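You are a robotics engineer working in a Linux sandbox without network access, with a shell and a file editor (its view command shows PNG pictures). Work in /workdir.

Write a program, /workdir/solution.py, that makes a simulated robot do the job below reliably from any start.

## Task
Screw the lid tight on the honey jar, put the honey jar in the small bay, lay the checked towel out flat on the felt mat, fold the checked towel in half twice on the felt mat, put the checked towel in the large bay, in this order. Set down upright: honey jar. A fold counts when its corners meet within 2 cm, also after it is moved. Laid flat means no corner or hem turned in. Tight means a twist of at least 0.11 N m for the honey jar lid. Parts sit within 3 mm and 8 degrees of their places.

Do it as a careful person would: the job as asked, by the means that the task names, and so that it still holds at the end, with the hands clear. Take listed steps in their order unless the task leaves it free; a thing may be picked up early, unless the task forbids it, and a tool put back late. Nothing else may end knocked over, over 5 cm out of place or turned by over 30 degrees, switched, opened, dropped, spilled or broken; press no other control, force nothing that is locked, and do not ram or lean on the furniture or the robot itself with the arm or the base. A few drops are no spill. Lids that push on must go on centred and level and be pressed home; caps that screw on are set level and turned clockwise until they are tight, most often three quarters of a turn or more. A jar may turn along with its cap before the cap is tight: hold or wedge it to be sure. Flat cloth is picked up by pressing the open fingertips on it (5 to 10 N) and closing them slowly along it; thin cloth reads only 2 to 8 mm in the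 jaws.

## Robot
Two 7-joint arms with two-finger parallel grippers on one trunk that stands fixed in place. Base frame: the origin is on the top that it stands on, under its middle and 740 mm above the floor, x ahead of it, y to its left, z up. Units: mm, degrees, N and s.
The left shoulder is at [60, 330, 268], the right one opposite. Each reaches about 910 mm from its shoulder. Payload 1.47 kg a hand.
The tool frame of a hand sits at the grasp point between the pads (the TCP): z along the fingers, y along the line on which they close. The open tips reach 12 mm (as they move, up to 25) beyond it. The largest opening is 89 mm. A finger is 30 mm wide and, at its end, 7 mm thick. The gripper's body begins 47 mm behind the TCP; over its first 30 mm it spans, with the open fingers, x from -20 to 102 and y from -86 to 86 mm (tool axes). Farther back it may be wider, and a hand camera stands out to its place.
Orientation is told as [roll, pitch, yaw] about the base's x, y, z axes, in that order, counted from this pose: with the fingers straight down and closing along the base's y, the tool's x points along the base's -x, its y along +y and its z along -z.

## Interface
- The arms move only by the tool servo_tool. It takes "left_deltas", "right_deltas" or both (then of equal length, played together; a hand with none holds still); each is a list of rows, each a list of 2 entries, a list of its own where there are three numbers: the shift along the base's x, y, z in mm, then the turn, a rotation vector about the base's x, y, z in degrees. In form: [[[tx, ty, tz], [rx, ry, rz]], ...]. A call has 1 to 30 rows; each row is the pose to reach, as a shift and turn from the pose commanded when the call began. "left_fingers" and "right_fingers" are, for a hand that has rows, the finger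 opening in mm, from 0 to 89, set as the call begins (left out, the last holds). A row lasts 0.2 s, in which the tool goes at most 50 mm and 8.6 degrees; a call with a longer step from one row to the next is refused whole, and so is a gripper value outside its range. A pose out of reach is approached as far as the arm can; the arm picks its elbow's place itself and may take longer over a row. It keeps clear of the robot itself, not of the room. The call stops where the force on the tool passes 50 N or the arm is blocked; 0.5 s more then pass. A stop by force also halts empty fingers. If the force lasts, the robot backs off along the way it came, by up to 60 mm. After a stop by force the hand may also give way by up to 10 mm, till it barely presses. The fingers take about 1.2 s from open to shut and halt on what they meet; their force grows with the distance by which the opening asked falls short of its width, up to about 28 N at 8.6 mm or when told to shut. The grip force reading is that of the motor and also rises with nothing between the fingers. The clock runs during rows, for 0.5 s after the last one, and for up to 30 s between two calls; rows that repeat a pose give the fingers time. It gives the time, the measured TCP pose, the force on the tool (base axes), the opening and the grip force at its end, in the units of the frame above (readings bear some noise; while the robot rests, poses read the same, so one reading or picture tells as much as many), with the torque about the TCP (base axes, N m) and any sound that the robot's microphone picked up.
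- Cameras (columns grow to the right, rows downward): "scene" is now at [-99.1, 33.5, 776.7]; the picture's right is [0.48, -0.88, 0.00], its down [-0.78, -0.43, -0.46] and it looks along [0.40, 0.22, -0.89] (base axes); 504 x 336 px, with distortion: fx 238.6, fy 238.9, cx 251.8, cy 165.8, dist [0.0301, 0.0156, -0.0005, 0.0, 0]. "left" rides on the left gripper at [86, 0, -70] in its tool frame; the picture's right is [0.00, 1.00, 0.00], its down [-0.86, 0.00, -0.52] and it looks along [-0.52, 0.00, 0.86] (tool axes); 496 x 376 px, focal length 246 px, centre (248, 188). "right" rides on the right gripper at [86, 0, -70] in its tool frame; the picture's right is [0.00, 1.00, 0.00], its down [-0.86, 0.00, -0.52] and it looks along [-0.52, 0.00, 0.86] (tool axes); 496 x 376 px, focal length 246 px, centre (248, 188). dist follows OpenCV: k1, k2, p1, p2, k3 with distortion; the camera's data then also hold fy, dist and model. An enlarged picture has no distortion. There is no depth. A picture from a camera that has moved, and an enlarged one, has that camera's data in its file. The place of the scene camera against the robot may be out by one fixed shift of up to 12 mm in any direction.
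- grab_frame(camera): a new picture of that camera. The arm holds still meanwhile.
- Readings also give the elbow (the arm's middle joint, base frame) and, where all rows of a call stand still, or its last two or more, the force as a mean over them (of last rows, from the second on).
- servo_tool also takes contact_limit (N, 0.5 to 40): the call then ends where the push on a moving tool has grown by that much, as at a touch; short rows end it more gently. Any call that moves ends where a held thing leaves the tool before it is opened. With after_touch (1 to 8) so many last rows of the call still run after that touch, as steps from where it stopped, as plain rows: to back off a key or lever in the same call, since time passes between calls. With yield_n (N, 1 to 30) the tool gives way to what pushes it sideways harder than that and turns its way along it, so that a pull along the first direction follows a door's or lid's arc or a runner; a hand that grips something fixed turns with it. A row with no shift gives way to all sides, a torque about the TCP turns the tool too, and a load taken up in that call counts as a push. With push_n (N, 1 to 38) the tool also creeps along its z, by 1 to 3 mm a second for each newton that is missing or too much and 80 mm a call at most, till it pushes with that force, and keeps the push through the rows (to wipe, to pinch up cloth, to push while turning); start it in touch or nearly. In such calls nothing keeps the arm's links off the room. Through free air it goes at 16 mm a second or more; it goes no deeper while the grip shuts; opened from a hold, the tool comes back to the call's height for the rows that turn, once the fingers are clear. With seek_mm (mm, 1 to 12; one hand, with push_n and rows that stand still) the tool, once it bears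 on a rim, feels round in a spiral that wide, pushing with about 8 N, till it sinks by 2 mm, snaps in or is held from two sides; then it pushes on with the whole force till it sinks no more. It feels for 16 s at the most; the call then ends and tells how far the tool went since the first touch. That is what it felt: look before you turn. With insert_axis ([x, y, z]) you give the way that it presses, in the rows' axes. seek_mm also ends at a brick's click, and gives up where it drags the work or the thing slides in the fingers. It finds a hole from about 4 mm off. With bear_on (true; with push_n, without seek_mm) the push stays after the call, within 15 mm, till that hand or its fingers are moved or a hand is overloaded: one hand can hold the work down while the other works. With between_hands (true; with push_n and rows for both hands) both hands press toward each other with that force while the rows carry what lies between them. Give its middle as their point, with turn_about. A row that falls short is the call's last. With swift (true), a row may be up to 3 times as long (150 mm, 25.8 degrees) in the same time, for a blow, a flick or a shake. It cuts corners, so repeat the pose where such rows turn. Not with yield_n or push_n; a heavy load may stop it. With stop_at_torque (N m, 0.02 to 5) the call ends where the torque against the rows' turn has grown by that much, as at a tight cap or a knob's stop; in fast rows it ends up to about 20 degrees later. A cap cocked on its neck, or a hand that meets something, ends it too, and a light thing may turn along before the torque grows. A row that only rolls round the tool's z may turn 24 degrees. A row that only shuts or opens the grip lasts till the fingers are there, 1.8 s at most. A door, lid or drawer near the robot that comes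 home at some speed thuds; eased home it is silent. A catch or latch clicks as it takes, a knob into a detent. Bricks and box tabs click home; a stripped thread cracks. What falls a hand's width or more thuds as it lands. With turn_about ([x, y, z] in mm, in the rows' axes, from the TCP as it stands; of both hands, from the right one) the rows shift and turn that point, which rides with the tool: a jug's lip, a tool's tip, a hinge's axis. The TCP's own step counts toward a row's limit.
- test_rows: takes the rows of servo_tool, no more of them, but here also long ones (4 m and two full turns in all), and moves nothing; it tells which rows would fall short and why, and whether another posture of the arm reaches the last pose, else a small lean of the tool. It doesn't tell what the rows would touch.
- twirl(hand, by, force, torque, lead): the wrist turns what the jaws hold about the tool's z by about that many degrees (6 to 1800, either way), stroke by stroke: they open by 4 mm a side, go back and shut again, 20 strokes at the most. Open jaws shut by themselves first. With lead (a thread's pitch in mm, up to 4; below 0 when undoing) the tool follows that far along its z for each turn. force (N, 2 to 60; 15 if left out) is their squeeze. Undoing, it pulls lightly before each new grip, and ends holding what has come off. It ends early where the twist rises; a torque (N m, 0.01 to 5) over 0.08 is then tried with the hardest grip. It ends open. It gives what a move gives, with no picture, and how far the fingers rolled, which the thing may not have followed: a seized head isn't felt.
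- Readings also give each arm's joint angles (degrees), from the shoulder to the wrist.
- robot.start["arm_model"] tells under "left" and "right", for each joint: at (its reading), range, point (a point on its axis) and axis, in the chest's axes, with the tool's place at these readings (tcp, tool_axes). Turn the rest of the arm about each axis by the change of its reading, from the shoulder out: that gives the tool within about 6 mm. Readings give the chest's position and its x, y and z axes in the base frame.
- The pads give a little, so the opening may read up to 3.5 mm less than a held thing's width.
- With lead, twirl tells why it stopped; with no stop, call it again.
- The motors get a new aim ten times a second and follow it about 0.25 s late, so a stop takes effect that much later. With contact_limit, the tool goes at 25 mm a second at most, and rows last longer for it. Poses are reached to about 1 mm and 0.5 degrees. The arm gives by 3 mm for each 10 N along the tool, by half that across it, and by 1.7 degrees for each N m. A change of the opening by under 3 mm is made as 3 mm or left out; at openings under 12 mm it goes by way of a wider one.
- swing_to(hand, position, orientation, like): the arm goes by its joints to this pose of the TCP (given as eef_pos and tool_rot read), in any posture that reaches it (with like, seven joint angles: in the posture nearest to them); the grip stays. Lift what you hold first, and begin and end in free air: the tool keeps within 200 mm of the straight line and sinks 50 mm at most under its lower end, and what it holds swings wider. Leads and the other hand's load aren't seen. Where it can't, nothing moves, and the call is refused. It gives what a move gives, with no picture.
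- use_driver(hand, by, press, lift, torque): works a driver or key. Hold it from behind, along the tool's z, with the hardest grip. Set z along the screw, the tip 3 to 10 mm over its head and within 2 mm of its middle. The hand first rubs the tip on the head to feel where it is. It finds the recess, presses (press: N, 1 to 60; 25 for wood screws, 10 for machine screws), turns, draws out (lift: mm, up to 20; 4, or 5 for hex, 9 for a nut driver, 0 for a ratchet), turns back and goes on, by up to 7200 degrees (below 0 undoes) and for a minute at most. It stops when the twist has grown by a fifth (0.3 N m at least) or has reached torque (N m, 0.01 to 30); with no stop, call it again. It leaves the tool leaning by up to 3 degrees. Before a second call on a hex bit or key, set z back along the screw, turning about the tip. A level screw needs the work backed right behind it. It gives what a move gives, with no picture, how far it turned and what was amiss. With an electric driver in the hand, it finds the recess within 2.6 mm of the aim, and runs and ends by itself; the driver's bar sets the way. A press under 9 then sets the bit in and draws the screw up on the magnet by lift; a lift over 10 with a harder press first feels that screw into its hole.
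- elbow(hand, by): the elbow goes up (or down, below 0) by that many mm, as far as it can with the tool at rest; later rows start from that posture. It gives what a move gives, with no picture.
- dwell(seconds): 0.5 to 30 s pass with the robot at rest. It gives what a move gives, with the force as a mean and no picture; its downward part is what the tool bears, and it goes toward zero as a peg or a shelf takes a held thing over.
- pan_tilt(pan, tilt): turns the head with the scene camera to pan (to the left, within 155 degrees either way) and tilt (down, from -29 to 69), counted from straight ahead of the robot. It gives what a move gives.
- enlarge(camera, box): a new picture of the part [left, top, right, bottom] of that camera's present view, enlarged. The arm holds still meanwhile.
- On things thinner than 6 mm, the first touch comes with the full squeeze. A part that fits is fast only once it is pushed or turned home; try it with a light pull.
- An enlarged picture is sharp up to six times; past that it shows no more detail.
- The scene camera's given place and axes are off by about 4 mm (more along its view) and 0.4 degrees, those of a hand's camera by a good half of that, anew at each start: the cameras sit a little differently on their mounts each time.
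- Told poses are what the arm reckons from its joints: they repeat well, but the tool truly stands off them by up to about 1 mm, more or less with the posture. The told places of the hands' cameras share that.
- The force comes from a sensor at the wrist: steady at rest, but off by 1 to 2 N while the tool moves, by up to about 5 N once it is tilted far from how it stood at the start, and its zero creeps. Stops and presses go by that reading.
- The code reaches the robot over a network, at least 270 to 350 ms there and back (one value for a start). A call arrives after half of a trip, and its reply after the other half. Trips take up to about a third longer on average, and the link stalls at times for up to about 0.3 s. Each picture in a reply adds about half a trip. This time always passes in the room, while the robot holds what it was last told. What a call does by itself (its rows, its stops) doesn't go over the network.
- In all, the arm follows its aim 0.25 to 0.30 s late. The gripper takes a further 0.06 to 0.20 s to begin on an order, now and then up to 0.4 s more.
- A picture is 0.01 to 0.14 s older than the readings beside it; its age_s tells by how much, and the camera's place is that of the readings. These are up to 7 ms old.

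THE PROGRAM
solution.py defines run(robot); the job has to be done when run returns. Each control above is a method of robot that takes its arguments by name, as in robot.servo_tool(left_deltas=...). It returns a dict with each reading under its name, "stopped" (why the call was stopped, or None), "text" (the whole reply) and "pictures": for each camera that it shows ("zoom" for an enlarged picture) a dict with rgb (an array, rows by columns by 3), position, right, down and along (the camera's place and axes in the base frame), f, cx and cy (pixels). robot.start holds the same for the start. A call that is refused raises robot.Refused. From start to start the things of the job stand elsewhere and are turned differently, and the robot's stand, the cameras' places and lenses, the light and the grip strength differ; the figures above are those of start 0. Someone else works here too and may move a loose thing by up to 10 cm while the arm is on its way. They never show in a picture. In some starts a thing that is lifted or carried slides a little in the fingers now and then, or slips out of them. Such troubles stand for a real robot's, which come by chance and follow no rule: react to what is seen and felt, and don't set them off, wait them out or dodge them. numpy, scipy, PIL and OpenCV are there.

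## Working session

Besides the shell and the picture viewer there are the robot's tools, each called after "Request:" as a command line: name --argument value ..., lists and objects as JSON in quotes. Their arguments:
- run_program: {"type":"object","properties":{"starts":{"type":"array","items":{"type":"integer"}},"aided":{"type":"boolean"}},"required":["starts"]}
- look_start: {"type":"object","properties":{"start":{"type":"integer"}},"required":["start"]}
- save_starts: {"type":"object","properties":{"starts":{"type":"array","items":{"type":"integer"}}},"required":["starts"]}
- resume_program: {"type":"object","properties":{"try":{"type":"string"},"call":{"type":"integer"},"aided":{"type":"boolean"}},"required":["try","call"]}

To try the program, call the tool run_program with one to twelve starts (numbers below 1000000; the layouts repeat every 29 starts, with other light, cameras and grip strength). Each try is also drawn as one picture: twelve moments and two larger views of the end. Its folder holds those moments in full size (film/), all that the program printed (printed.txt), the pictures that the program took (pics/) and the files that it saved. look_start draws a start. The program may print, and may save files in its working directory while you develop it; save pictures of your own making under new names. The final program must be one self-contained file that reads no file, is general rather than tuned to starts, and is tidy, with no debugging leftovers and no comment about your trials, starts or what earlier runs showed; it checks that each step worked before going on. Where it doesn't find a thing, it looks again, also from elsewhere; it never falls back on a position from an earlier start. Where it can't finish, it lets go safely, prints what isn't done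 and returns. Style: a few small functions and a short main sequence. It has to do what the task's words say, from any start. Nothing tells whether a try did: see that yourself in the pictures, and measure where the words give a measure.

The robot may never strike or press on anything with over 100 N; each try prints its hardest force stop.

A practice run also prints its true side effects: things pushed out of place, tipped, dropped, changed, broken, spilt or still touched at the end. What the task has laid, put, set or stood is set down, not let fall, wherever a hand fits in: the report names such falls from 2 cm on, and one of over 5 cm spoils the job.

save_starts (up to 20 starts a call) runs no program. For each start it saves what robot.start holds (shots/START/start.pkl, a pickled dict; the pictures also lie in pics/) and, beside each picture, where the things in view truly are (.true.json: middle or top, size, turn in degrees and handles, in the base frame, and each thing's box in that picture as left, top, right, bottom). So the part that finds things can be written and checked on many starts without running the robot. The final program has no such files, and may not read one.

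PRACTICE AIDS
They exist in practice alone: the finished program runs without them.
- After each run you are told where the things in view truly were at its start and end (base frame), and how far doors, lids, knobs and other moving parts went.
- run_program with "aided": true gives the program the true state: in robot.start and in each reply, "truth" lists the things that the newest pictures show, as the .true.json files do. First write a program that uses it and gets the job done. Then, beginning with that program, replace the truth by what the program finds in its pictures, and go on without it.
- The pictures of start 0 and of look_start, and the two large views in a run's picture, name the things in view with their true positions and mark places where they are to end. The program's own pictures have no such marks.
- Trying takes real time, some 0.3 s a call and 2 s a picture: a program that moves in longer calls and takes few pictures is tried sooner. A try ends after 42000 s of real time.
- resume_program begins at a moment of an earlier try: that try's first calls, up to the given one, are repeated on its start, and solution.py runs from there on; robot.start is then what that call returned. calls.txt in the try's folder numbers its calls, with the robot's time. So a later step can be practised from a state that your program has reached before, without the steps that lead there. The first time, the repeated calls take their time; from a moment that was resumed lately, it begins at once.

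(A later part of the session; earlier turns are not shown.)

```bash
cd /workdir && cat src/b_vision.py src/f_towel.py
```

```text
# ---------------------------------------------------------------- seeing

def colour_cast(rgb):
    """How much too warm the picture is, judged by its coolest parts: the table and the mat."""
    pixels = cv2.blur(np.float32(rgb), (5, 5))[::3, ::3]
    pixels = pixels[pixels[..., 1] > 60] + 8
    return np.percentile(np.log(pixels[:, 0] / pixels[:, 1]), 10) + 0.22 if len(pixels) else 0.0


def camera_shift(picture):
    """How far a hand's camera sits off its told place, in its own axes, judged by the open fingers."""
    corner, size, play, zoom, depth = np.array([100, 221]), np.array([63, 46]), 16, 4, 112
    shape = np.zeros(size[::-1] * zoom, np.float32)
    cv2.fillPoly(shape, [np.int32((FINGER_END_IN_VIEW - corner) * zoom)], -1)
    light = np.log(np.minimum(np.float32(picture["rgb"]).max(-1), 100) + 10)
    (left, top), (right, bottom) = corner - play, corner + size + play
    due = FINGER_END_IN_VIEW[1:3].mean(0) - [picture["cx"], picture["cy"]]
    seen = []
    for side in (light, light[:, ::-1]):
        match = cv2.matchTemplate(cv2.resize(side[top:bottom, left:right], None, fx=zoom, fy=zoom), shape, cv2.TM_CCOEFF_NORMED)
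        seen.append(due + np.array(cv2.minMaxLoc(match)[3]) / zoom - play)
    middle = np.array([seen[0][0] - seen[1][0], seen[0][1] + seen[1][1], 2 * picture["f"]]) / (seen[0][0] + seen[1][0])
    return (np.array([0, due[1], picture["f"]]) - due[0] * middle) * depth / picture["f"]


class View:
    """A picture redrawn as a map of one level: rows along x, columns along y."""

    def __init__(self, picture, centre, half, z, step=1.0):
        self.step, self.origin = step, np.asarray(centre[:2], float) - half
        self.z, self.camera = z, np.asarray(picture["position"])
        rows, columns = np.mgrid[:int(2 * half / step), :int(2 * half / step)]
        self.xy = self.origin + step * np.stack([rows, columns], -1)
        ray = np.dstack([self.xy, np.full(rows.shape, z)]) - picture["position"]
        depth = np.maximum(ray @ picture["along"], 1)
        u = np.float32(ray @ picture["right"] / depth * picture["f"] + picture["cx"] - 0.5)
        v = np.float32(ray @ picture["down"] / depth * picture["f"] + picture["cy"] - 0.5)
        clear = np.full(picture["rgb"].shape[:2], 255, np.uint8)
        for finger in picture["fingers"]:
            cv2.fillPoly(clear, [finger], 0)
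        self.seen = cv2.remap(clear, u, v, cv2.INTER_LINEAR) == 255
        self.rgb = cv2.remap(np.float32(picture["rgb"]), u, v, cv2.INTER_LINEAR, borderMode=cv2.BORDER_REPLICATE)
        logs = np.log(cv2.GaussianBlur(self.rgb, (0, 0), 1.0 / step) + 8)
        cast = colour_cast(picture["rgb"])
        self.red = logs[..., 0] - logs[..., 1] - cast
        self.blue = logs[..., 2] - logs[..., 1] + 0.6 * cast

    def outline(self, mask):
        """The points round the largest patch of the mask, or None."""
        contours, _ = cv2.findContours(np.uint8(mask), cv2.RETR_EXTERNAL, cv2.CHAIN_APPROX_NONE)
        if not contours:
            return None
        return self.origin + self.step * max(contours, key=cv2.contourArea)[:, 0, ::-1]

    def opened(self, mask, size):
        """The mask without what is narrower than the size."""
        brush = np.ones((round(size / self.step) | 1,) * 2, np.uint8)
        return cv2.morphologyEx(np.uint8(mask), cv2.MORPH_OPEN, brush) > 0

    def within(self, polygon):
        mask = np.zeros(self.seen.shape, np.uint8)
        cv2.fillConvexPoly(mask, np.int32(np.round((polygon - self.origin) / self.step))[:, ::-1], 1)
        return mask > 0

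    def sight(self, height):
        """Where the camera's lines of sight to the map pass that height."""
        return self.xy + (self.camera[:2] - self.xy) * (height - self.z) / (self.camera[2] - self.z)

    def behind(self, columns):
        """What is seen through upright columns, each given by its middle, radius, bottom and top."""
        mask = np.zeros(self.seen.shape, bool)
        for centre, size, bottom, top in columns:
            low, high = self.sight(bottom), self.sight(min(top, self.camera[2] - 1))
            share = ((centre - low) * (high - low)).sum(-1) / np.maximum(((high - low) ** 2).sum(-1), 1e-6)
            mask |= np.linalg.norm(low + np.clip(share, 0, 1)[..., None] * (high - low) - centre, axis=-1) < size
        return mask

    def mean_round(self, layer, size):
        brush = cv2.getStructuringElement(cv2.MORPH_ELLIPSE, (round(size / self.step) | 1,) * 2)
        return cv2.filter2D(np.float32(layer), -1, brush / brush.sum())


class Box:
    """A rectangle on the table, its first axis pointing away from the robot, its second to the left."""

    def __init__(self, points):
        corners = cv2.boxPoints(cv2.minAreaRect(np.float32(points))).astype(float)
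        ahead = max(np.roll(corners, 1, 0) - corners, key=lambda side: unit(side)[0])
        self.axes = np.array([unit(ahead), direction(heading(ahead) + 90)])
        self.centre = corners.mean(0)
        self.size = np.ptp(corners @ self.axes.T, axis=0)

    def at(self, ahead, left):
        return self.centre + np.array([ahead, left]) @ self.axes

    def corners(self):
        return [self.at(*self.size / 2 * [ahead, left]) for ahead in (1, -1) for left in (1, -1)]

    def local(self, points):
        return (np.asarray(points)[..., :2] - self.centre) @ self.axes.T

    def measures(self, size, slack):
        return np.abs(np.sort(self.size) - np.sort(size)).max() < slack


class Table:
    """Where the mat and the tray are, and how far ahead the table ends."""

    def __init__(self, mat, tray):
        self.mat, self.tray = mat, tray
        self.edge = mat.at(MAT_SIZE[0] / 2 + 30, 0)[0]
        self.brink = self.edge + 25


def lid_match(picture, near, half, z):
    """How well a gold circle of the lid's size shows at this height, and the middle of its top."""
    view = View(picture, near, half + 35, z, 0.5 if half < 150 else 1.0)
    smooth = cv2.GaussianBlur(view.rgb, (0, 0), 0.6 / view.step)
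    dx, dy = np.gradient(smooth, view.step, axis=(0, 1))
    edge = ((dx + 1j * dy) ** 2).sum(-1) / ((dx**2 + dy**2).sum(-1) + 60)
    span = np.arange(-30, 30.1, view.step)
    spoke = span[:, None] + 1j * span
    ring = np.exp(-0.5 * ((np.abs(spoke) - LID_WIDTH / 2) / 0.6) ** 2)
    ring = ring / ring.sum() * np.exp(2j * np.angle(spoke))
    roundness = cv2.filter2D(edge.real, -1, ring.real) + cv2.filter2D(edge.imag, -1, ring.imag)
    roundness *= view.mean_round((view.red > -0.1) & (view.red < 0.3), 40) > 0.75
    best = np.unravel_index(roundness.argmax(), roundness.shape)
    return roundness[best], np.append(view.xy[best], z)


def find_lid(picture, near, half, levels=(LID_HEIGHT, LID_ON_JAR)):
    """The middle of the lid's top, at the level where it shows best, or None."""
    score, top = max((lid_match(picture, near, half, z) for z in levels), key=lambda match: match[0] - match[1][2] / 900)
    return top if score > 0.62 else None


def find_jar(picture, near, half, lid=None):
    """Roughly the middle of the standing jar, open or closed, or None. A lid elsewhere is left out."""
    filled, crowded = [], []
    for z in (6, 22, 38, 54):
        view = View(picture, near, half + 60, z, 1.0 if half < 150 else 2.0)
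        warm = np.clip((view.red + 0.17) / 0.16, 0, 1) * (view.seen & ~view.behind(PEDESTALS + lid_column(lid)))
        filled.append(view.mean_round(warm * table_area(view), 48))
        crowded.append(view.mean_round(np.maximum(warm, ~view.seen), 110))
    score = np.min(filled, 0) * (np.mean(crowded, 0) < 0.55)
    best = np.unravel_index(score.argmax(), score.shape)
    summit = (score > score[best] - 0.08) & (np.linalg.norm(view.xy - view.xy[best], axis=-1) < 25)
    return view.xy[summit].mean(0) if score[best] > 0.6 else None


def lid_column(top):
    return [] if top is None else [(top[:2], LID_WIDTH / 2 + 7, top[2] - LID_HEIGHT - 4, top[2] + 4)]


def table_area(view, known=()):
    """Where the table and the mat lie, with all that is on them. Points known to be on the table count in."""
    bare = view.opened(view.seen & (view.red < -0.08) & (view.rgb[..., 1] > 50), 12)
    _, labels, stats, _ = cv2.connectedComponentsWithStats(np.uint8(bare))
    wide = bare & (stats[labels, cv2.CC_STAT_AREA] * view.step**2 > 4000)
    points = np.float32(np.vstack([view.xy[wide], *known]))
    return view.within(cv2.convexHull(points)[:, 0]) if len(points) else wide


def find_mat(picture):
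    view = View(picture, picture["position"], 750, MAT_TOP, 1.5)
    outline = view.outline(view.opened(view.seen & (view.red < -0.08) & (view.blue < -0.07), 10))
    mat = None if outline is None else Box(outline)
    return mat if mat and mat.measures(MAT_SIZE, 25) else None


def find_brink(picture, near):
    """How far ahead the table ends."""
    view = View(picture, near, 60, 0, 0.5)
    bare = view.opened(view.seen & (view.red < -0.08) & (view.rgb[..., 1] > 50), 5)
    return np.median([view.xy[column, 0, 0].max() + 1 for column in bare.T if column.any()] or near[0])


def find_tray(picture):
    """The tray's rim, with its first axis pointing to the end that has the small bay."""
    view = View(picture, picture["position"], 500, TRAY_HEIGHT)
    outline = view.outline(view.opened(view.seen & table_area(view) & (view.red > 0) & (view.blue < -0.2), 9))
    tray = None if outline is None else Box(outline)
    if not tray or not tray.measures(TRAY_SIZE, 14):
        return None
    if tray.size[1] > tray.size[0]:
        tray.axes = np.array([tray.axes[1], -tray.axes[0]])
    along, across = np.moveaxis(tray.local(view.xy), -1, 0)
    ridges = np.abs(np.dstack(np.gradient(cv2.GaussianBlur(view.rgb[..., 1], (0, 0), 2))) @ tray.axes[0])
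    ends = [ridges[(np.abs(along - end * TRAY_DIVIDER) < 20) & (np.abs(across) < 80)].mean() for end in (1, -1)]
    tray.axes *= np.sign(ends[0] - ends[1])
    return tray


def find_towel(picture, table, near, half, z=MAT_TOP):
    """The towel's outline on the table, or None."""
    view = View(picture, near, half, z, 1.0 if half < 250 else 1.5)
    cloth = view.seen & table_area(view, table.mat.corners()) & (view.red > -0.06) & ~view.behind(PEDESTALS)
    for height in (0, TRAY_HEIGHT / 2, TRAY_HEIGHT):
        cloth &= (np.abs(table.tray.local(view.sight(height))) > np.array(TRAY_SIZE) / 2 + 10).any(-1)
    _, labels = cv2.connectedComponents(np.uint8(view.opened(cloth, 3)))
    striped = np.bincount(labels[cloth & (view.red > 0.3)], minlength=labels.max() + 1) * view.step**2 > 150
    return view.outline(striped[labels] & (labels > 0))


def sides_from(outline, toward, start, end):
    """The outline's furthest point that way, and its stretches between these distances from it."""
    ring = np.roll(outline, -np.argmax(outline @ toward), axis=0)
    sides = []
    for way in (ring, ring[::-1]):
        gone = np.maximum.accumulate(np.linalg.norm(way - ring[0], axis=1))
        sides.append(way[(gone >= min(start, gone[-1] / 2)) & (gone <= end)])
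    return ring[0], sides


def tip_of(outline, toward):
    """The outline's furthest point that way, and the directions of the two sides that leave it."""
    tip, sides = sides_from(outline, toward, 20, 60)
    return tip, [unit(side[-1] - tip) for side in sides]


def corner_of(outline, toward):
    """Where the two sides at the outline's furthest point that way meet, and how much cloth is missing there."""
    tip, sides = sides_from(outline, toward, 50, 110)
    normals = np.array([across(unit(side[-1] - side[0])) for side in sides])
    if abs(np.linalg.det(normals)) < 0.7:
        return tip, 100.0
    corner = np.linalg.solve(normals, [normal @ side.mean(0) for normal, side in zip(normals, sides)])
    return corner, np.linalg.norm(outline - corner, axis=1).min()


def corner_near(outline, due, *normals):
    """Where the two sides meet that face these ways and are due to meet at this place, or None."""
    local, lines = (outline - due) @ np.transpose(normals), []
    for off, along in (local.T, local.T[::-1]):
        side = (np.abs(off) < 22) & (along < -30) & (along > -130)
        if side.sum() < 30:
            return None
        lines.append(np.polyfit(along[side], off[side], 1))
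    (first, a), (second, b) = lines
    return due + (np.linalg.solve([[1, -first], [-second, 1]], [a, b]) - RIM) @ np.array(normals)


def upper_flap(picture, outline):
    """Of the two flaps of a towel laid down by its diagonal: the hand on the upper one's side, and its tip."""
    flaps = {hand: tip_of(outline, np.array([1, 0.5 * SIDE[hand]])) for hand in HANDS}
    left, right = flaps["left"][0], flaps["right"][0]
    shorter, longer = sorted((left, right), key=lambda tip: tip[0])
    between = outline[(outline[:, 1] < left[1]) & (outline[:, 1] > right[1]) & (outline[:, 0] > shorter[0] - 120)]
    notch = between[between[:, 0].argmin()] if len(between) else shorter
    if left[1] - right[1] < 80 or longer[0] - shorter[0] > 70 or shorter[0] - notch[0] < 15:
        return ("left" if longer[1] > 0 else "right"), longer
    slope = np.dstack(np.gradient(View(picture, notch - [48, 0], 32, MAT_TOP).red))
    strength = np.linalg.norm(slope, axis=-1) + 1e-9
    # Where the flaps overlap, the stripes run along the hems of the upper one.
    agreement = lambda hand: sum((strength**2 * np.exp(-(slope @ side / strength / 0.2) ** 2)).sum() for side in flaps[hand][1])
    hand = max(HANDS, key=agreement)
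    return hand, flaps[hand][0]


def cloth_ahead(picture, point, outward, lines):
    """How far the cloth seems to reach out beyond the point, at its level, along lines that far aside."""
    view = View(picture, point, 45, point[2], 0.5)
    cloth = view.opened((view.red > -0.05) & (view.rgb[..., 0] > 55), 2)
    ahead, aside = ((view.xy - point[:2]) @ axis for axis in (outward, across(outward)))
    return min(ahead[cloth & (np.abs(aside - line) < 3)].max(initial=-45) for line in lines)


def area(outline):
    return cv2.contourArea(np.float32(outline))
# ---------------------------------------------------------------- spreading the towel

DIAGONAL_SPAN, LONG_EDGE_SPAN, SLIDE_FORCE = 455, 350, 9


def towel_place(table):
    """The middle of the flat towel's near edge: far out and to the right, clear of the left arm's foot."""
    ahead, left = table.mat.at(MAT_SIZE[0] / 2 - TOWEL_SIZE[0] - 10, (TOWEL_SIZE[1] - MAT_SIZE[1]) / 2 + 10)
    return np.array([max(ahead, 108), left])


def take_heap(rig, table):
    """Pinch the towel where it juts out most, or on its top if it is in layers there, and tell with which hand."""
    outline = see_towel(rig, table)
    middle, box = outline.mean(0), Box(outline)
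    hand = "left" if middle[1] > -60 else "right"
    park(rig, OTHER[hand])
    handy = np.array([radius(hand, point) > 250 and point[0] < table.edge - 15 for point in outline])
    point = outline[np.argmax(np.linalg.norm(outline - middle, axis=1) * handy)]
    if area(outline) < 0.85 * box.size.prod():
        pinch_tip(rig, hand, table, point, unit(point - middle), across(direction(bearing(hand, point))))
        if rig.width(hand) < 5:
            return hand
        release(rig, [hand])
    low = pinching(hand, 0.55 * point + 0.45 * middle, box.axes[1])
    if not pinch(rig, hand, placed(low, z=low[2] + 8), 60):
        raise Trouble("the towel could not be pinched")
    return hand


def take_tail(rig, hand, table):
    """Let the towel hang from one hand, draw it out along the table, and pinch its tail with the other."""
    side, top = SIDE[hand], np.array([LANE, -150 * SIDE[hand], 560])
    turn = bearing(hand, top) + 180 + 45 * side - rig.pose(hand)[5]
    carry(rig, {hand: [[LANE, tips(rig, hand)[1] * 0.5, 330], top]}, turn, rest=4)
    carry(rig, {hand: [[LANE, 230 * side, 270], [LANE, 490 * side, 150]]})
    pinch_tip(rig, OTHER[hand], table, np.array([LANE, 70.0 * side]), -side * LEFTWARD, LEFTWARD)


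def leave_to(rig, hand):
    """Let the towel that both hands hold hang from this one alone."""
    if tips(rig, hand)[2] < 100:
        x, y, _ = between_tips(rig)
        carry_edge(rig, [[(x + LANE + 40) / 2, y / 2, 200], [LANE + 40, 0, 320]], max(span_of(rig) - 12, 200))
    release(rig, [OTHER[hand]])
    park(rig, OTHER[hand])


def hold_diagonal(rig, table, hand):
    """End with two opposite corners in the hands: the tail of a freely hanging cloth is a corner."""
    for _ in range(4):
        take_tail(rig, hand, table)
        if span_of(rig) > 330 and hang_between(rig, [LANE + 40, 0, 320], DIAGONAL_SPAN + 15) > DIAGONAL_SPAN:
            return
        hand = OTHER[hand]
        leave_to(rig, hand)
    raise Trouble("the towel did not come untangled")


def hold_long_edge(rig, table):
    """Lay the towel down by its diagonal, so that both other corners show; tell which hand swapped to the upper one."""
    span, line = span_of(rig), table.edge - 250
    carry_edge(rig, [[line + 300, 0, 320], [line + 300, 0, 130]], span)
    carry_edge(rig, [[line + 60, 0, 70], [line - 20, 0, 40]], span, step=30)
    picture = rig.overview()
    outline = find_towel(picture, table, (line + 150, 0), 180)
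    if outline is None:
        raise Trouble("the towel's flaps were not seen")
    hand, tip = upper_flap(picture, outline)
    drop_end(rig, hand)
    pinch_tip(rig, hand, table, tip, np.array([1, 0.4 * SIDE[hand]]), unit(tip - tips(rig, OTHER[hand])[:2]))
    return hand


def lay_outward(rig, table):
    """Draw the towel out over the table until the held edge hangs over the far side; let go if it has unfolded."""
    y = towel_place(table)[1]
    span = hang_between(rig, [LANE, y, 310], TOWEL_SIZE[1] - 10) - 4
    if span < LONG_EDGE_SPAN:
        return False
    carry_edge(rig, [[215, y, 300]], span, rest=2)
    carry_edge(rig, [[345, y, 180], [table.edge + 45, y, 40]], span, step=30)
    outline = find_towel(rig.overview(), table, (table.edge - 150, y), 200)
    trails = [table.edge - np.min(outline[np.abs(outline[:, 1] - y - aside) < 10, 0], initial=table.edge)
              for aside in (-110, 0, 110)] if outline is not None else [0]
    print("trails", trails)
    if np.mean(trails) < 190 or min(trails) < 140:
        return False
    release(rig, HANDS)
    return True


def see_near_corners(rig, table, ahead):
    """The corners of the towel's near edge, or None unless that edge lies out flat."""
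    corners, missing = {}, []
    for hand in HANDS:
        near, toward = [ahead, towel_place(table)[1] + SIDE[hand] * TOWEL_SIZE[1] / 2], SIDE[hand] * LEFTWARD - AHEAD
        corners[hand], gap = corner_of(see_tip(rig, hand, table, np.array(near), toward), toward)
        missing.append(gap)
    print("near", corners, missing)
    return corners, max(missing) < 8 and abs(np.linalg.norm(corners["left"] - corners["right"]) - TOWEL_SIZE[1] - 8) < 17


def draw_in(rig, table, corners):
    """Press on the near corners and slide the towel in over the table's edge, which combs out the far ones."""
    goals = {}
    for hand in HANDS:
        goal = towel_place(table) + SIDE[hand] * (TOWEL_SIZE[1] / 2 + 3) * LEFTWARD
        goals[hand] = pinching(hand, goal + [30, -SIDE[hand] * 36], LEFTWARD)
        press(rig, hand, goals[hand] + [*(corners[hand] - goal), 0, 0, 0, 0], 30, 6)
    for share in (0, 1 / 4, 1 / 3, 1 / 2, 1):
        ways = {}
        for hand in HANDS:
            pose, spare = rig.pose(hand), rig.read(hand, "force")[2] - SLIDE_FORCE
            ways[hand] = [placed(pose + share * (goals[hand] - pose), z=pose[2] + np.clip(0.2 * spare, -1.5, 1.5))]
        rig.move(ways, step=12)
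    rise(rig, HANDS, 45)


def flat_corners(outline):
    """The towel's corners by (far or near, left or right), and whether it lies flat."""
    found = {key: corner_of(outline, np.array(key)) for key in ((1, 1), (1, -1), (-1, -1), (-1, 1))}
    corners, missing = (np.array(column) for column in zip(*found.values()))
    sides = np.linalg.norm(corners - np.roll(corners, 1, 0), axis=1) - np.tile(TOWEL_SIZE, 2)
    share = area(outline) / np.prod(TOWEL_SIZE)
    print("flat", round(share, 3), sides, missing)
    return dict(zip(found, corners)), share > 1 and missing.max() < 10 and -9 < sides.min() and sides.max() < 28


def spread(rig, table):
    """Lay the towel out flat on the mat, and tell where its corners are."""
    hand = take_heap(rig, table)
    for _ in range(4):
        hold_diagonal(rig, table, hand)
        hand = hold_long_edge(rig, table)
        for relaid in range(4):
            if not lay_outward(rig, table):
                break
            edge, smooth = see_near_corners(rig, table, table.edge - 215)
            ahead = -1
            if smooth:
                draw_in(rig, table, edge)
                corners, flat = flat_corners(see_towel(rig, table))
                if flat:
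                    return corners
                edge, ahead = {side: corners[1, SIDE[side]] for side in HANDS}, 1
            for side in HANDS:
                pinch_tip(rig, side, table, edge[side], np.array([0.6 * ahead, SIDE[side]]), LEFTWARD)
        leave_to(rig, hand)
    raise Trouble("the towel does not lie flat")
```

```bash
cd /workdir && cat src/d_jar.py; cat dev.py; cat tmp/batch.py; cat tmp/batch.json; cat tmp/sol_exp.py; cat tmp/ed.py
```

```text
# ---------------------------------------------------------------- the jar

LID_LOOSE, LID_TIGHT = 67.0, 64.0
TWIST_WANTED = 0.15
JAR_VIEWPOINTS = [(420, -230, 330, 190), (400, -360, 330, 150), (330, -80, 330, 220), (430, 0, 330, 180)]


def locate(rig, hand, name, finder, near=None, turn=180):
    """Find the thing, and hover over it until it is seen right under the hand."""
    for first in range(6):
        if near is None:
            viewpoints = np.roll(JAR_VIEWPOINTS, -(first // 2), axis=0)
            near = search(rig, hand, name, lambda picture: finder(picture, (310, -200), 290), viewpoints)
        seen = finder(look(rig, hand, near, CLEAR_HEIGHT, bearing(hand, near) + turn), near, 110)
        if seen is not None and np.linalg.norm(seen[:2] - near[:2]) < 20:
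            return seen
        near = seen
    raise Trouble(f"the {name} was not found from close by")


def lid_on_jar(picture, near, half):
    return find_lid(picture, near, half, [LID_ON_JAR])


def holds_jar(rig, hand):
    return 44 < rig.width(hand) < 56


def check_holds(rig, hand, name):
    if not holds_jar(rig, hand):
        raise Trouble(f"the {name} is not in the {hand} hand")


def grasp(rig, hand, name, xy, top, tips):
    """Take a round thing from above, with the finger ends at the given height."""
    pose = reach(hand, [*xy[:2], tips + FINGER_REACH], rig.pose(hand)[5])
    rig.go(hand, tips_at(pose, xy[:2], top + 12), fingers=72)
    low = tips_at(pose, xy[:2], tips)
    if lower(rig, hand, low, 6) > low[2] + 4:
        raise Trouble(f"the fingers landed on something at the {name}")
    rig.grip([hand], 0)
    check_holds(rig, hand, name)
    rig.taken[hand] = rig.pose(hand)
    return rig.pose(hand)


def set_down(rig, hand, name, pose):
    """Lower the held thing to about this pose, and let go once it stands."""
    rig.go(hand, placed(pose, z=pose[2] + 18))
    check_holds(rig, hand, name)
    lower(rig, hand, placed(pose, z=pose[2] - 10), 2.5)
    open_up(rig, hand)


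def open_up(rig, hand):
    rig.grip([hand], 70)
    rig.taken.pop(hand, None)
    withdraw(rig, hand)


def clear_spots(mat):
    """Places beside the mat that suit both arms, the best first."""
    edge = mat.at(0, -MAT_SIZE[1] / 2)[1]
    return [np.array([x, min(edge - 45, -130) - y]) for y in (0, 70, 140) for x in (350, 385, 315)]


def make_room(rig, table, lid):
    """Find the open jar, and see that the hand can stand upright over it and get at the lid."""
    finder = lambda picture, near, half: find_jar(picture, near, half, lid)
    jar = locate(rig, "right", "jar", finder)
    if radius("right", jar) > 255 and np.linalg.norm(jar - lid[:2]) > 125:
        return jar
    spot = max(clear_spots(table.mat), key=lambda spot: min(np.linalg.norm(spot - lid[:2]), 140))
    start = grasp(rig, "right", "jar", jar, JAR_HEIGHT, 22)
    end = placed(start, start[:2] + spot - jar)
    rig.go("right", placed(start, z=start[2] + 25), rest=1)
    rig.go("right", placed(end, z=end[2] + 25), step=30)
    set_down(rig, "right", "jar", end)
    return spot


def aim_lid(rig, held, lid, jar):
    """Carry the lid to the jar, and tell where exactly the jar stands."""
    for _ in range(4):
        shift = np.append(jar - lid[:2] - 25 * tool_axes(held)[:2, 0], 130)
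        rig.go("right", held + np.append(shift, [0, 0, 0]))
        check_holds(rig, "right", "lid")
        seen = find_jar(rig.picture("right"), jar, 130, lid + shift)
        if seen is None:
            break
        if np.linalg.norm(seen - jar) < 20:
            return seen
        jar = seen
    raise Trouble("the jar was not where it had been")


def seat_lid(rig, seat):
    """Lower the lid on the neck and feel for the place where it sinks; tell whether it did."""
    rig.go("right", placed(seat, z=seat[2] + 18))
    if lower(rig, "right", placed(seat, z=seat[2] - 3), 2.5) > seat[2] + 0.5:
        rig.grip(["right"], 0, rows=3, push_n=6, seek_mm=5, insert_axis=[0, 0, -1])
    check_holds(rig, "right", "lid")
    return -7 < rig.pose("right")[2] - seat[2] < 0.7


def put_lid_on(rig, table):
    """Lay the lid on the jar, unless it is there already, and tell where the jar stands."""
    lid = locate(rig, "right", "lid", find_lid)
    if lid[2] == LID_ON_JAR:
        return lid[:2]
    jar = make_room(rig, table, lid)
    lid = locate(rig, "right", "lid", lambda *view: find_lid(*view, [LID_HEIGHT]), lid)
    held = grasp(rig, "right", "lid", lid, LID_HEIGHT, 1.5)
    rig.go("right", placed(held, held[:2] + 30 * direction(bearing("right", held)), held[2] + 100))
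    for _ in range(3):
        jar = aim_lid(rig, held, lid, jar)
        if seat_lid(rig, placed(held, held[:2] + jar - lid[:2], held[2] + LID_LOOSE - LID_HEIGHT)):
            open_up(rig, "right")
            return jar
        withdraw(rig, "right")
    raise Trouble("the lid did not sink on the neck")


def run_lid_down(rig, jar):
    """Turn the lid down its thread and lift the jar by it."""
    lid = locate(rig, "right", "lid on the jar", lid_on_jar, jar, turn=335)
    empty = rig.read("right", "force")[2]
    grasp(rig, "right", "lid", lid, LID_LOOSE, LID_LOOSE - LID_HEIGHT + 1)
    rig.grip(["right"], 0, rows=2, push_n=4)
    for _ in range(2):
        rig.call("servo_tool", right_deltas=[[[0, 0, 0], [0, 0, -14 * row]] for row in range(1, 11)], push_n=4)
    standing = rig.taken["right"] = rig.pose("right") * [1, 1, 1, 0, 0, 1]
    rig.go("right", placed(standing, z=standing[2] + 10), rest=3)
    if empty - rig.read("right", "force")[2] < 1.1:
        raise Trouble("the lid did not take the thread")
    return standing


def twist(rig):
    rig.grip(["right"], 0, rows=4)
    return rig.read("right", "ft_torque")[2]


def turn_lid_tight(rig):
    """Turn the lid of the jar that the left hand holds until the wrist feels enough twist."""
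    check_holds(rig, "left", "jar")
    slack = twist(rig)
    for _ in range(24):
        if rig.read("right", "joint angles")[6] > 152:
            rig.grip(["right"], 66)
            rig.go("right", rig.pose("right") + [0, 0, 0, 0, 0, 80])
            rig.grip(["right"], 0)
        rig.call("servo_tool", right_deltas=[[[0, 0, -0.03 * row], [0, 0, -3 * row]] for row in range(1, 7)],
                 stop_at_torque=0.13)
        if abs(twist(rig) - slack) > TWIST_WANTED:
            return
    raise Trouble("the lid did not get tight")


def close_jar(rig, table):
    """Screw the lid on with the right hand while the left holds the jar, and tell where it stands."""
    park(rig, "left")
    standing = run_lid_down(rig, put_lid_on(rig, table))
    spot = clear_spots(table.mat)[0]
    rig.go("right", placed(standing, z=105), placed(standing, spot, 105), placed(standing, spot, 205), step=30)
    check_holds(rig, "right", "jar")
    side = np.array([*spot, 150, -89.8, 0, 270])
    beside = placed(side, spot + [0, 120], 210)
    rig.swing("left", beside, like=[35, 10, 0, 145, 115, 79, 23])
    side[5] = beside[5] = yaw_along([0, 1], rig.pose("left")[5])
    try:
        rig.go("left", placed(side, spot + [0, 60]), side, fingers=80)
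        rig.grip(["left"], 0)
        turn_lid_tight(rig)
    finally:
        rig.grip(["left"], 80)
        rig.go("left", placed(side, spot + [0, 60]), beside)
    set_down(rig, "right", "jar", placed(rig.pose("right") * [1, 1, 1, 0, 0, 1], z=standing[2]))
    return spot


def stow_jar(rig, table, jar):
    """Stand the closed jar in the small bay."""
    park(rig, "right")
    tray = table.tray = locate_tray(rig, table.tray.centre)
    bay = tray.at(SMALL_BAY, 0)
    lid = locate(rig, "left", "jar", lid_on_jar, jar)
    start = grasp(rig, "left", "jar", lid, LID_TIGHT, 24)
    end = np.array([*bay, start[2] + TRAY_FLOOR, *start[3:5], yaw_along(tray.axes[0], 180)])
    height = start[2] + 95
    rig.go("left", placed(start, z=height), rest=1)
    rig.go("left", placed(end, [400, (lid[1] + bay[1]) / 2], height), placed(end, z=height), step=35, rest=1)
    rig.go("left", placed(end, z=end[2] + TRAY_HEIGHT + 5))
    if lower(rig, "left", placed(end, z=end[2] + 18), 3) > end[2] + 22:
        raise Trouble("the jar met something above the bay")
    set_down(rig, "left", "jar", end)
    if lid_match(look(rig, "left", bay, CLEAR_HEIGHT + 20, end[5]), bay, 20, LID_TIGHT + TRAY_FLOOR)[0] < 0.45:
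        raise Trouble("the jar is not seen standing in the small bay")
"""development harness: builds the program from src/ and logs every call"""
import sys, glob, time, json, numpy as np, cv2, os
np.set_printoptions(precision=1,suppress=True,linewidth=200)
def build(files=None):
    files=files or sorted(glob.glob('/workdir/src/*.py'))
    return '\n\n'.join(open(f).read().strip('\n')+'\n' for f in files)
def load():
    import types
    src=build();open('built.py','w').write(src)
    m=types.ModuleType('built');exec(compile(src,os.path.abspath('built.py'),'exec'),m.__dict__);return m
class Late(Exception):pass
class Spy:
    def __init__(s,robot,limit=1e9):
        s.limit=limit
        s.r=robot;s.start=robot.start;s.Refused=robot.Refused;s.f=open('log.txt','w');s.n=0;s.t0=time.time();s.truth={};s.last={}
        s.note(robot.start);s.s=dict(robot.start)
    def note(s,o):
        for t in o.get('truth',[]): s.truth[t['name']]=t
    def log(s,*a): print(*a,file=s.f,flush=True)
    def __getattr__(s,name):
        def f(**k):
            s.n+=1
            if time.time()-s.t0>s.limit:raise Late()
            fr=sys._getframe(1);who=[]
            while fr and len(who)<2:
                if fr.f_code.co_name not in('call','move','go','grip','swing','picture','f','<lambda>'):who.append(fr.f_code.co_name)
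                fr=fr.f_back
            try:o=getattr(s.r,name)(**k)
            except s.Refused as e:
                s.log(s.n,name,who,'REFUSED',e,{a:b for a,b in k.items() if 'deltas' not in a});raise
            s.note(o);s.s.update(o)
            hs=[h for h in('left','right') if h+'_deltas' in k or k.get('hand')==h]
            opt=' '.join(f'{a}={b}' for a,b in k.items() if a not in('left_deltas','right_deltas','position','orientation','like','hand'))
            s.log(f"#{s.n} t={s.s.get('time',0):.1f} r={time.time()-s.t0:.0f} {name} {'<'.join(who)} {opt}")
            if name!='test_rows':
              for h in hs:
                g=lambda n:np.array(o[h+'_'+n])
                s.log(f"      {h[0]} {g('eef_pos')} {g('tool_rot').round().astype(int)} F{g('force')} T{o[h+'_ft_torque']} w={o[h+'_gripper_width']}/{o[h+'_grasp_force']} el{g('elbow').round().astype(int)} j7={int(g('joint angles')[6])}")
            for l in o['text'].split('\n'):
                if not l.startswith(('time','left_','right_','chest','head pan','taken','left joints','right joints','stops so')) and 'f, cx' not in l and 'changed by as much' not in l: s.log('      !',l)
            for n,t in s.truth.items():
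                if n=='checked towel': d=f"{np.array(t['own_corners']).astype(int).tolist()} open={t['lies_open']} top={t['top_z']:.0f}"
                else: d=f"{np.array(t.get('centre',t.get('top'))).astype(int).tolist()} yaw={t['yaw']:.0f} tilt={t.get('tilt')}"
                if s.last.get(n)!=d and n!='candle': s.log('      *',n,d)
                s.last[n]=d
            for c,p in o.get('pictures',{}).items():
                os.makedirs('my',exist_ok=True)
                cv2.imwrite(f'my/{s.n:03d}_{c}.png',p['rgb'][...,::-1])
                json.dump({**{a:(b.tolist() if hasattr(b,'tolist') else b) for a,b in p.items() if a!='rgb'},'truth':s.truth,'who':who,'state':{a:b for a,b in s.s.items() if a.startswith(('left_','right_'))}},open(f'my/{s.n:03d}_{c}.json','w'))
            return o
        return f
import sys,os,traceback,time;sys.path.insert(0,'/workdir');sys.path.insert(0,'/workdir/tmp')
import dev, numpy as np, json
def run(robot):
    cfg=json.load(open('/workdir/tmp/batch.json'))
    M=dev.load();spy=dev.Spy(robot,limit=cfg['minutes']*60);rig=M.Rig(spy)
    M.print=lambda *a:(print(*a) if str(a[0]).startswith(('TROUBLE','DONE')) else None,spy.log('>>>',*a))
    M.VARIANT.update(cfg['variants'].get(os.getcwd().split('start')[-1],{}));M.print('VARIANT',M.VARIANT)
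    def attempt(n,step,*a):
        try:return M.keep_trying(rig,n,step,*a)
        except M.Trouble as t:M.print('TROUBLE',t,[f.name for f in traceback.extract_tb(t.__traceback__)][2:])
    try:
        table=M.survey(rig)
        if cfg.get('jar'):
            jar=attempt(3,M.close_jar,table)
            if jar is not None:attempt(2,M.stow_jar,table,jar)
        attempt(cfg.get('tries',1),M.fold_and_stow,table)
        M.print('DONE')
    except dev.Late:M.print('TROUBLE late')
{"minutes": 64, "variants": {"30": {"first": 1, "jut": 22, "deep": 16, "apex": 160, "flip": 105, "pleat": 6, "turn": 90}, "32": {"first": 0.5, "jut": 27, "deep": 16, "apex": 160, "flip": 105, "pleat": 9, "turn": 90}, "36": {"first": 0, "jut": 22, "deep": 23, "apex": 160, "flip": 105, "pleat": 9, "turn": 90}, "39": {"first": 1, "jut": 27, "deep": 23, "apex": 190, "flip": 105, "pleat": 6, "turn": 90}, "43": {"first": 0.5, "jut": 22, "deep": 16, "apex": 190, "flip": 105, "pleat": 6, "turn": -90}, "46": {"first": 0, "jut": 27, "deep": 16, "apex": 190, "flip": 105, "pleat": 9, "turn": -90}, "47": {"first": 1, "jut": 22, "deep": 23, "apex": 160, "flip": 120, "pleat": 9, "turn": -90}, "49": {"first": 0.5, "jut": 27, "deep": 23, "apex": 160, "flip": 120, "pleat": 6, "turn": -90}, "51": {"first": 0, "jut": 22, "deep": 16, "apex": 160, "flip": 120, "pleat": 6, "turn": 90}, "50": {"first": 1, "jut": 27, "deep": 16, "apex": 190, "flip": 120, "pleat": 9, "turn": 90}, "52": {"first": 0.5, "jut": 22, "deep": 23, "apex": 190, "flip": 120, "pleat": 9, "turn": 90}, "31": {"first": 0, "jut": 27, "deep": 23, "apex": 190, "flip": 120, "pleat": 6, "turn": 90}}}import sys,os,traceback,time;sys.path.insert(0,'/workdir');sys.path.insert(0,'/workdir/tmp')
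import dev, numpy as np
def run(robot):
    M=dev.load();spy=dev.Spy(robot);rig=M.Rig(spy)
    M.print=lambda *a:(print(*a),spy.log('>>>',*a))
    print(time.strftime('%T'))
    import exp3
    try:exp3.go(M,rig,spy)
    except M.Trouble as t:M.print('TROUBLE',t,[f.name for f in traceback.extract_tb(t.__traceback__)][1:])
    print(time.strftime('%T'))
import re
def sub(p,a,b):
    p='/workdir/src/'+p;s=open(p).read();assert a in s,(p,a);open(p,'w').write(s.replace(a,b,1))
def func(p,name,new):
    p='/workdir/src/'+p;s=open(p).read();m=re.search(r'def %s\(.*?(?=\n\n\n|\Z)'%name,s,flags=re.S);assert m,name
    open(p,'w').write(s[:m.start()]+new.strip('\n')+('\n' if m.end()==len(s) else '')+s[m.end():])
```

```bash
cd /workdir && for r in 064 065 066; do for d in runs/${r}_start*; do s=${d##*start}; echo -n "$r/$s (L$((s%29))) "; grep -m1 -B3 '>>> brink' $d/log.txt | grep -m1 '^#' | cut -c1-30 | tr '\n' ' '; grep -c '>>> flat' $d/log.txt | tr '\n' ' '; grep '>>> TROUBLE\|>>> DONE' $d/log.txt | cut -c1-110 | tr '\n' ' '; echo; done; done; cat tmp/fake.py; cat tmp/f3.py
```

```text
064/30 (L1) 1 >>> DONE 
064/32 (L3) 1 >>> TROUBLE late 
064/33 (L4) 0 >>> TROUBLE late 
064/36 (L7) 1 >>> DONE 
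064/37 (L8) 2 >>> TROUBLE late 
064/38 (L9) 1 >>> TROUBLE late 
064/39 (L10) 1 >>> TROUBLE late 
064/42 (L13) 1 >>> DONE 
064/43 (L14) 1 >>> TROUBLE late 
064/44 (L15) 1 >>> TROUBLE late 
064/46 (L17) 1 >>> TROUBLE late 
064/47 (L18) 1 >>> TROUBLE late 
065/30 (L1) #79 t=160.6 r=1416 swing_to tr 1 >>> TROUBLE late 
065/32 (L3) #107 t=218.2 r=1909 swing_to t 1 >>> TROUBLE late 
065/36 (L7) #79 t=165.0 r=1371 swing_to tr 1 >>> TROUBLE the second fold is not even ['fold_and_stow', 'fold_across', 'check_size'] >>> DONE 
065/37 (L8) 0 >>> TROUBLE stopped in row 3 (right hand): the force on the tool passed its limit at 66 N (the readings are fr >>> DONE 
065/39 (L10) #94 t=203.4 r=1995 swing_to tr 1 >>> TROUBLE late 
065/42 (L13) #146 t=307.8 r=2862 swing_to t 1 >>> TROUBLE late 
065/43 (L14) #96 t=208.2 r=1979 swing_to tr 1 >>> TROUBLE the second fold is not even ['fold_and_stow', 'fold_across', 'check_size'] >>> DONE 
065/45 (L16) 2 >>> TROUBLE late 
065/46 (L17) #109 t=215.0 r=1804 swing_to t 1 >>> TROUBLE the second fold is not even ['fold_and_stow', 'fold_across', 'check_size'] >>> DONE 
065/47 (L18) #109 t=229.9 r=2216 swing_to t 1 >>> TROUBLE late 
065/49 (L20) #77 t=153.7 r=1303 swing_to tr 1 >>> TROUBLE the second fold is not even ['fold_and_stow', 'fold_across', 'check_size'] >>> DONE 
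065/51 (L22) #77 t=164.6 r=1515 swing_to tr 1 >>> TROUBLE the second fold is not even ['fold_and_stow', 'fold_across', 'check_size'] >>> DONE 
066/30 (L1) #77 t=164.8 r=2082 swing_to tr 1 >>> TROUBLE the second fold is not even ['fold_and_stow', 'fold_across', 'check_size'] >>> DONE 
066/31 (L2) #102 t=217.6 r=2661 swing_to t 1 >>> TROUBLE late 
066/32 (L3) #102 t=213.9 r=2682 swing_to t 1 >>> TROUBLE the second fold is not even ['fold_and_stow', 'fold_across', 'check_size'] >>> DONE 
066/36 (L7) #79 t=164.3 r=1930 swing_to tr 1 >>> DONE 
066/39 (L10) #102 t=213.2 r=2780 swing_to t 1 >>> TROUBLE late 
066/43 (L14) #126 t=266.2 r=3056 swing_to t 1 >>> TROUBLE late 
066/46 (L17) 0 >>> TROUBLE late 
066/47 (L18) #95 t=202.9 r=2474 swing_to tr 1 >>> TROUBLE the second fold is not even ['fold_and_stow', 'fold_across', 'check_size'] >>> DONE 
066/49 (L20) #77 t=156.8 r=1924 swing_to tr 1 >>> TROUBLE stopped (left hand): the arm was blocked (forearm on something outside); the commanded pose is now >>> DONE 
066/50 (L21) #156 t=318.4 r=3366 swing_to t 2 >>> TROUBLE late 
066/51 (L22) #77 t=167.2 r=2095 swing_to tr 1 >>> TROUBLE the towel slipped from the right hand ['fold_and_stow', 'fold_across', 'check_pinches'] >>> DONE 
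066/52 (L23) #114 t=239.1 r=2907 swing_to t 1 >>> TROUBLE the towel slipped from the right hand ['fold_and_stow', 'fold_across', 'check_pinches'] >>> DONE 
# dry run with a kinematic stand-in, to catch plain coding errors
import sys,os,pickle;sys.path.insert(0,'/workdir');os.chdir('/workdir/tmp')
import dev,numpy as np,vis,glob
from scipy.spatial.transform import Rotation as R
M=dev.load()
class B(M.Box):
    def __init__(s,c,size): s.centre=np.array(c,float);s.size=np.array(size,float);s.axes=np.eye(2)
class Fake:
    class Refused(Exception):pass
    def __init__(s):
        s.start=pickle.load(open('/workdir/shots/0/start.pkl','rb'));s.s={k:v for k,v in s.start.items() if k.startswith(('left','right'))};s.t=0;s.w=50;s.tq=0;s.n=0
    def setp(s,h,p,r):
        s.s[h+'_eef_pos']=list(p);s.s[h+'_tool_rot']=list(r.as_euler('xyz',degrees=True))
    def out(s): s.n+=1;return {**s.s,'stopped':None,'text':'','time':s.t}
    def servo_tool(s,**k):
        for h in M.HANDS:
            rows=k.get(h+'_deltas')
            if not rows: continue
            assert len(rows)<=30
            P=np.array([[0,0,0]]+[r[0] for r in rows]);Q=R.from_rotvec([[0,0,0]]+[r[1] for r in rows],degrees=True)
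            assert np.linalg.norm(np.diff(P,axis=0),axis=1).max()<=50
            d=np.degrees((Q[1:]*Q[:-1].inv()).magnitude()).max();assert d<=8.6 or 'push_n' in k,d
            s.setp(h,np.add(s.s[h+'_eef_pos'],rows[-1][0]),Q[-1]*R.from_euler('xyz',s.s[h+'_tool_rot'],degrees=True))
            j=list(s.s[h+'_joint angles']);j[6]+=M.SIDE[h]*sum((Q[i+1]*Q[i].inv()).as_rotvec(degrees=True)[2] for i in range(len(rows)));s.s[h+'_joint angles']=j
            if h+'_fingers' in k: s.s[h+'_gripper_width']=k[h+'_fingers'] or s.w
            if 'push_n' in k: s.s[h+'_force']=[0,0,-2.2]
            if 'stop_at_torque' in k: s.s[h+'_ft_torque']=[0,0,.2]
        s.t+=len(k.get('left_deltas') or k['right_deltas'])*.2+.9
        return s.out()
    def swing_to(s,hand,position,orientation,like):
        s.setp(hand,position,R.from_euler('xyz',orientation,degrees=True));s.s[hand+'_joint angles']=like;s.t+=3.5;return s.out()
    def grab_frame(s,camera): return {'pictures':{camera:None}}
import warnings;warnings.simplefilter('ignore')
f=Fake();rig=M.Rig(f);MAT=np.array(eval(os.environ.get('MAT','265,110')));mat=B(MAT,(410,550));tray=B(MAT+[10,425],(400,244))
M.find_mat=lambda p:mat;M.find_tray=lambda p:tray
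M.find_lid=lambda p,near,half,levels=(12,):np.array([200.,-200,levels[0]]) if half>200 else np.array([*near[:2],levels[0]],float)
M.cloth_ahead=lambda *a:3.
M.lid_match=lambda *a:(.8,None)
M.find_jar=lambda p,near,half,lid=None:np.array([230.,-300]) if half>200 else np.array(near[:2],float)
def rect(c,a,b): 
    k=np.array([[a,b],[a,-b],[-a,-b],[-a,b],[a,b]])/2+c;return np.vstack([np.linspace(k[i],k[i+1],200)[:-1] for i in range(4)])
S={'o':rect([310,70],300,450)}
M.find_towel=lambda p,tray,near,half:S['o']
M.Rig.picture=lambda s,h:None;M.Rig.overview=lambda s:None
M.upper_flap=lambda p,o:('right',np.array([480.,-90]))
def see_tip(rig,hand,tray,near,toward):
    M.look(rig,hand,near,220);return rect(near-np.where(toward>=0,1,-1)*[100,100],200,200)
M.see_tip=see_tip
M.View=lambda *a:type('V',(),{'rgb':np.zeros((3,3,3))})
M.Rig.picture=lambda s,h:{'rgb':np.ones((3,3,3))}
Fake.dwell=lambda s,**k:s.out()
M.find_towel=lambda p,tray,near,half,z=0:S['o']
if __name__=='__main__':
    f.w=50;S['o']=rect(MAT+[45,-40],333,460)
    table=M.survey(rig);jar=M.close_jar(rig,table);M.stow_jar(rig,table,jar);print(f.t,f.n);f.w=4
    corners=M.spread(rig,table);print(f.t)
    cs=M.check_size
    M.find_brink=lambda p,near:near[0]
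    M.check_size=lambda *a:(S.update(o=rect([340,100],170,235)),cs(*a))[1]
    if 'v' in sys.argv:
        old=f.servo_tool;import kin;CH={h:kin.Chain(f.start,h) for h in M.HANDS};Q={};PT={}
        def st(**k):
            r=old(**k);rig.state.update(r);out=[]
            for h in M.HANDS:
                if h+'_deltas' in k:
                    p=rig.pose(h);a=M.bearing(h,p);q,e=CH[h].ik(p[:3],M.tool_axes(p),Q.get(h,np.array([-M.SIDE[h]*a,0,0,130,0,60,M.SIDE[h]*(p[5]-a-180)])),w3=.01);Q[h]=q;PT[h]=np.vstack([CH[h].fk(q)[2][[3,5,6]],p[:3]])
                    out.append(f"{h[0]}{p.round().astype(int)}q{q.round().astype(int)}e{e:.0f}")
            line=lambda P:np.vstack([np.linspace(P[i],P[i+1],12) for i in range(3)])
            d=np.linalg.norm(line(PT['left'])[:24,None]-line(PT['right'])[None],axis=-1).min() if len(PT)==2 else 0
            print(round(f.t),*out,'d%.0f'%d);return r
        f.servo_tool=st
    M.clamp_packet(rig,table,M.fold_across(rig,table,M.fold_lengthwise(rig,table,corners)));M.lay_in_bay(rig,table.tray);print(f.t,f.n);M.check_size=cs;M.let_go(rig)
import os,sys,re,json,numpy as np,glob
run=sys.argv[1];only=sys.argv[2:]
def calls_of(d):
    calls=[];C=None;top=''
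    for l in open(d+'/log.txt'):
        if l.startswith('#'):calls.append(dict(h=l,C=C,w={},notes=[],top=top))
        elif '* checked towel' in l:C=calls[-1]['C']=np.array(json.loads(l.split('checked towel')[1].split(' open')[0]));top=calls[-1]['top']=l.split('top=')[1].strip()
        elif re.match(r' +[lr] \[',l):calls[-1]['w'][l.split()[0]]=(re.search(r'w=([\d.]+)',l)[1],np.array(re.search(r'\[([^]]*)\]',l)[1].split(),float).round().astype(int).tolist())
        elif l.startswith('>>>') and calls:calls[-1]['notes'].append(l[4:].strip()[:70])
        elif l.startswith('      ! stopped'):calls[-1]['notes'].append(l.strip()[:50])
    return calls
if __name__=='__main__':
  for d in sorted(glob.glob(f'/workdir/runs/{run}_start*')):
    if only and d.split('start')[-1] not in only:continue
    calls=calls_of(d)
    i=[k for k,c in enumerate(calls) if 'release<fold_lengthwise' in c['h']]
    if not i:continue
    C0=calls[i[0]]['C'];order=sorted(range(4),key=lambda k:(-(C0[k,1]>C0[:,1].mean()).astype(int),-C0[k,2]))
    print('==',d.split('start')[-1],[l for l in open(d+'/log.txt') if 'VARIANT' in l][0][12:].strip())
    last=None
    for c in calls[i[0]-1:i[0]+int(os.environ.get('N',34))]:
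        X=c['C'][order].tolist()
        if X!=last or c['notes']:print(c['h'].split()[0],c['h'].split()[4][:9],str(X).replace(' ',''),c['top'],str(c['w']).replace(' ','').replace("'",''),*c['notes'])
        last=X
```

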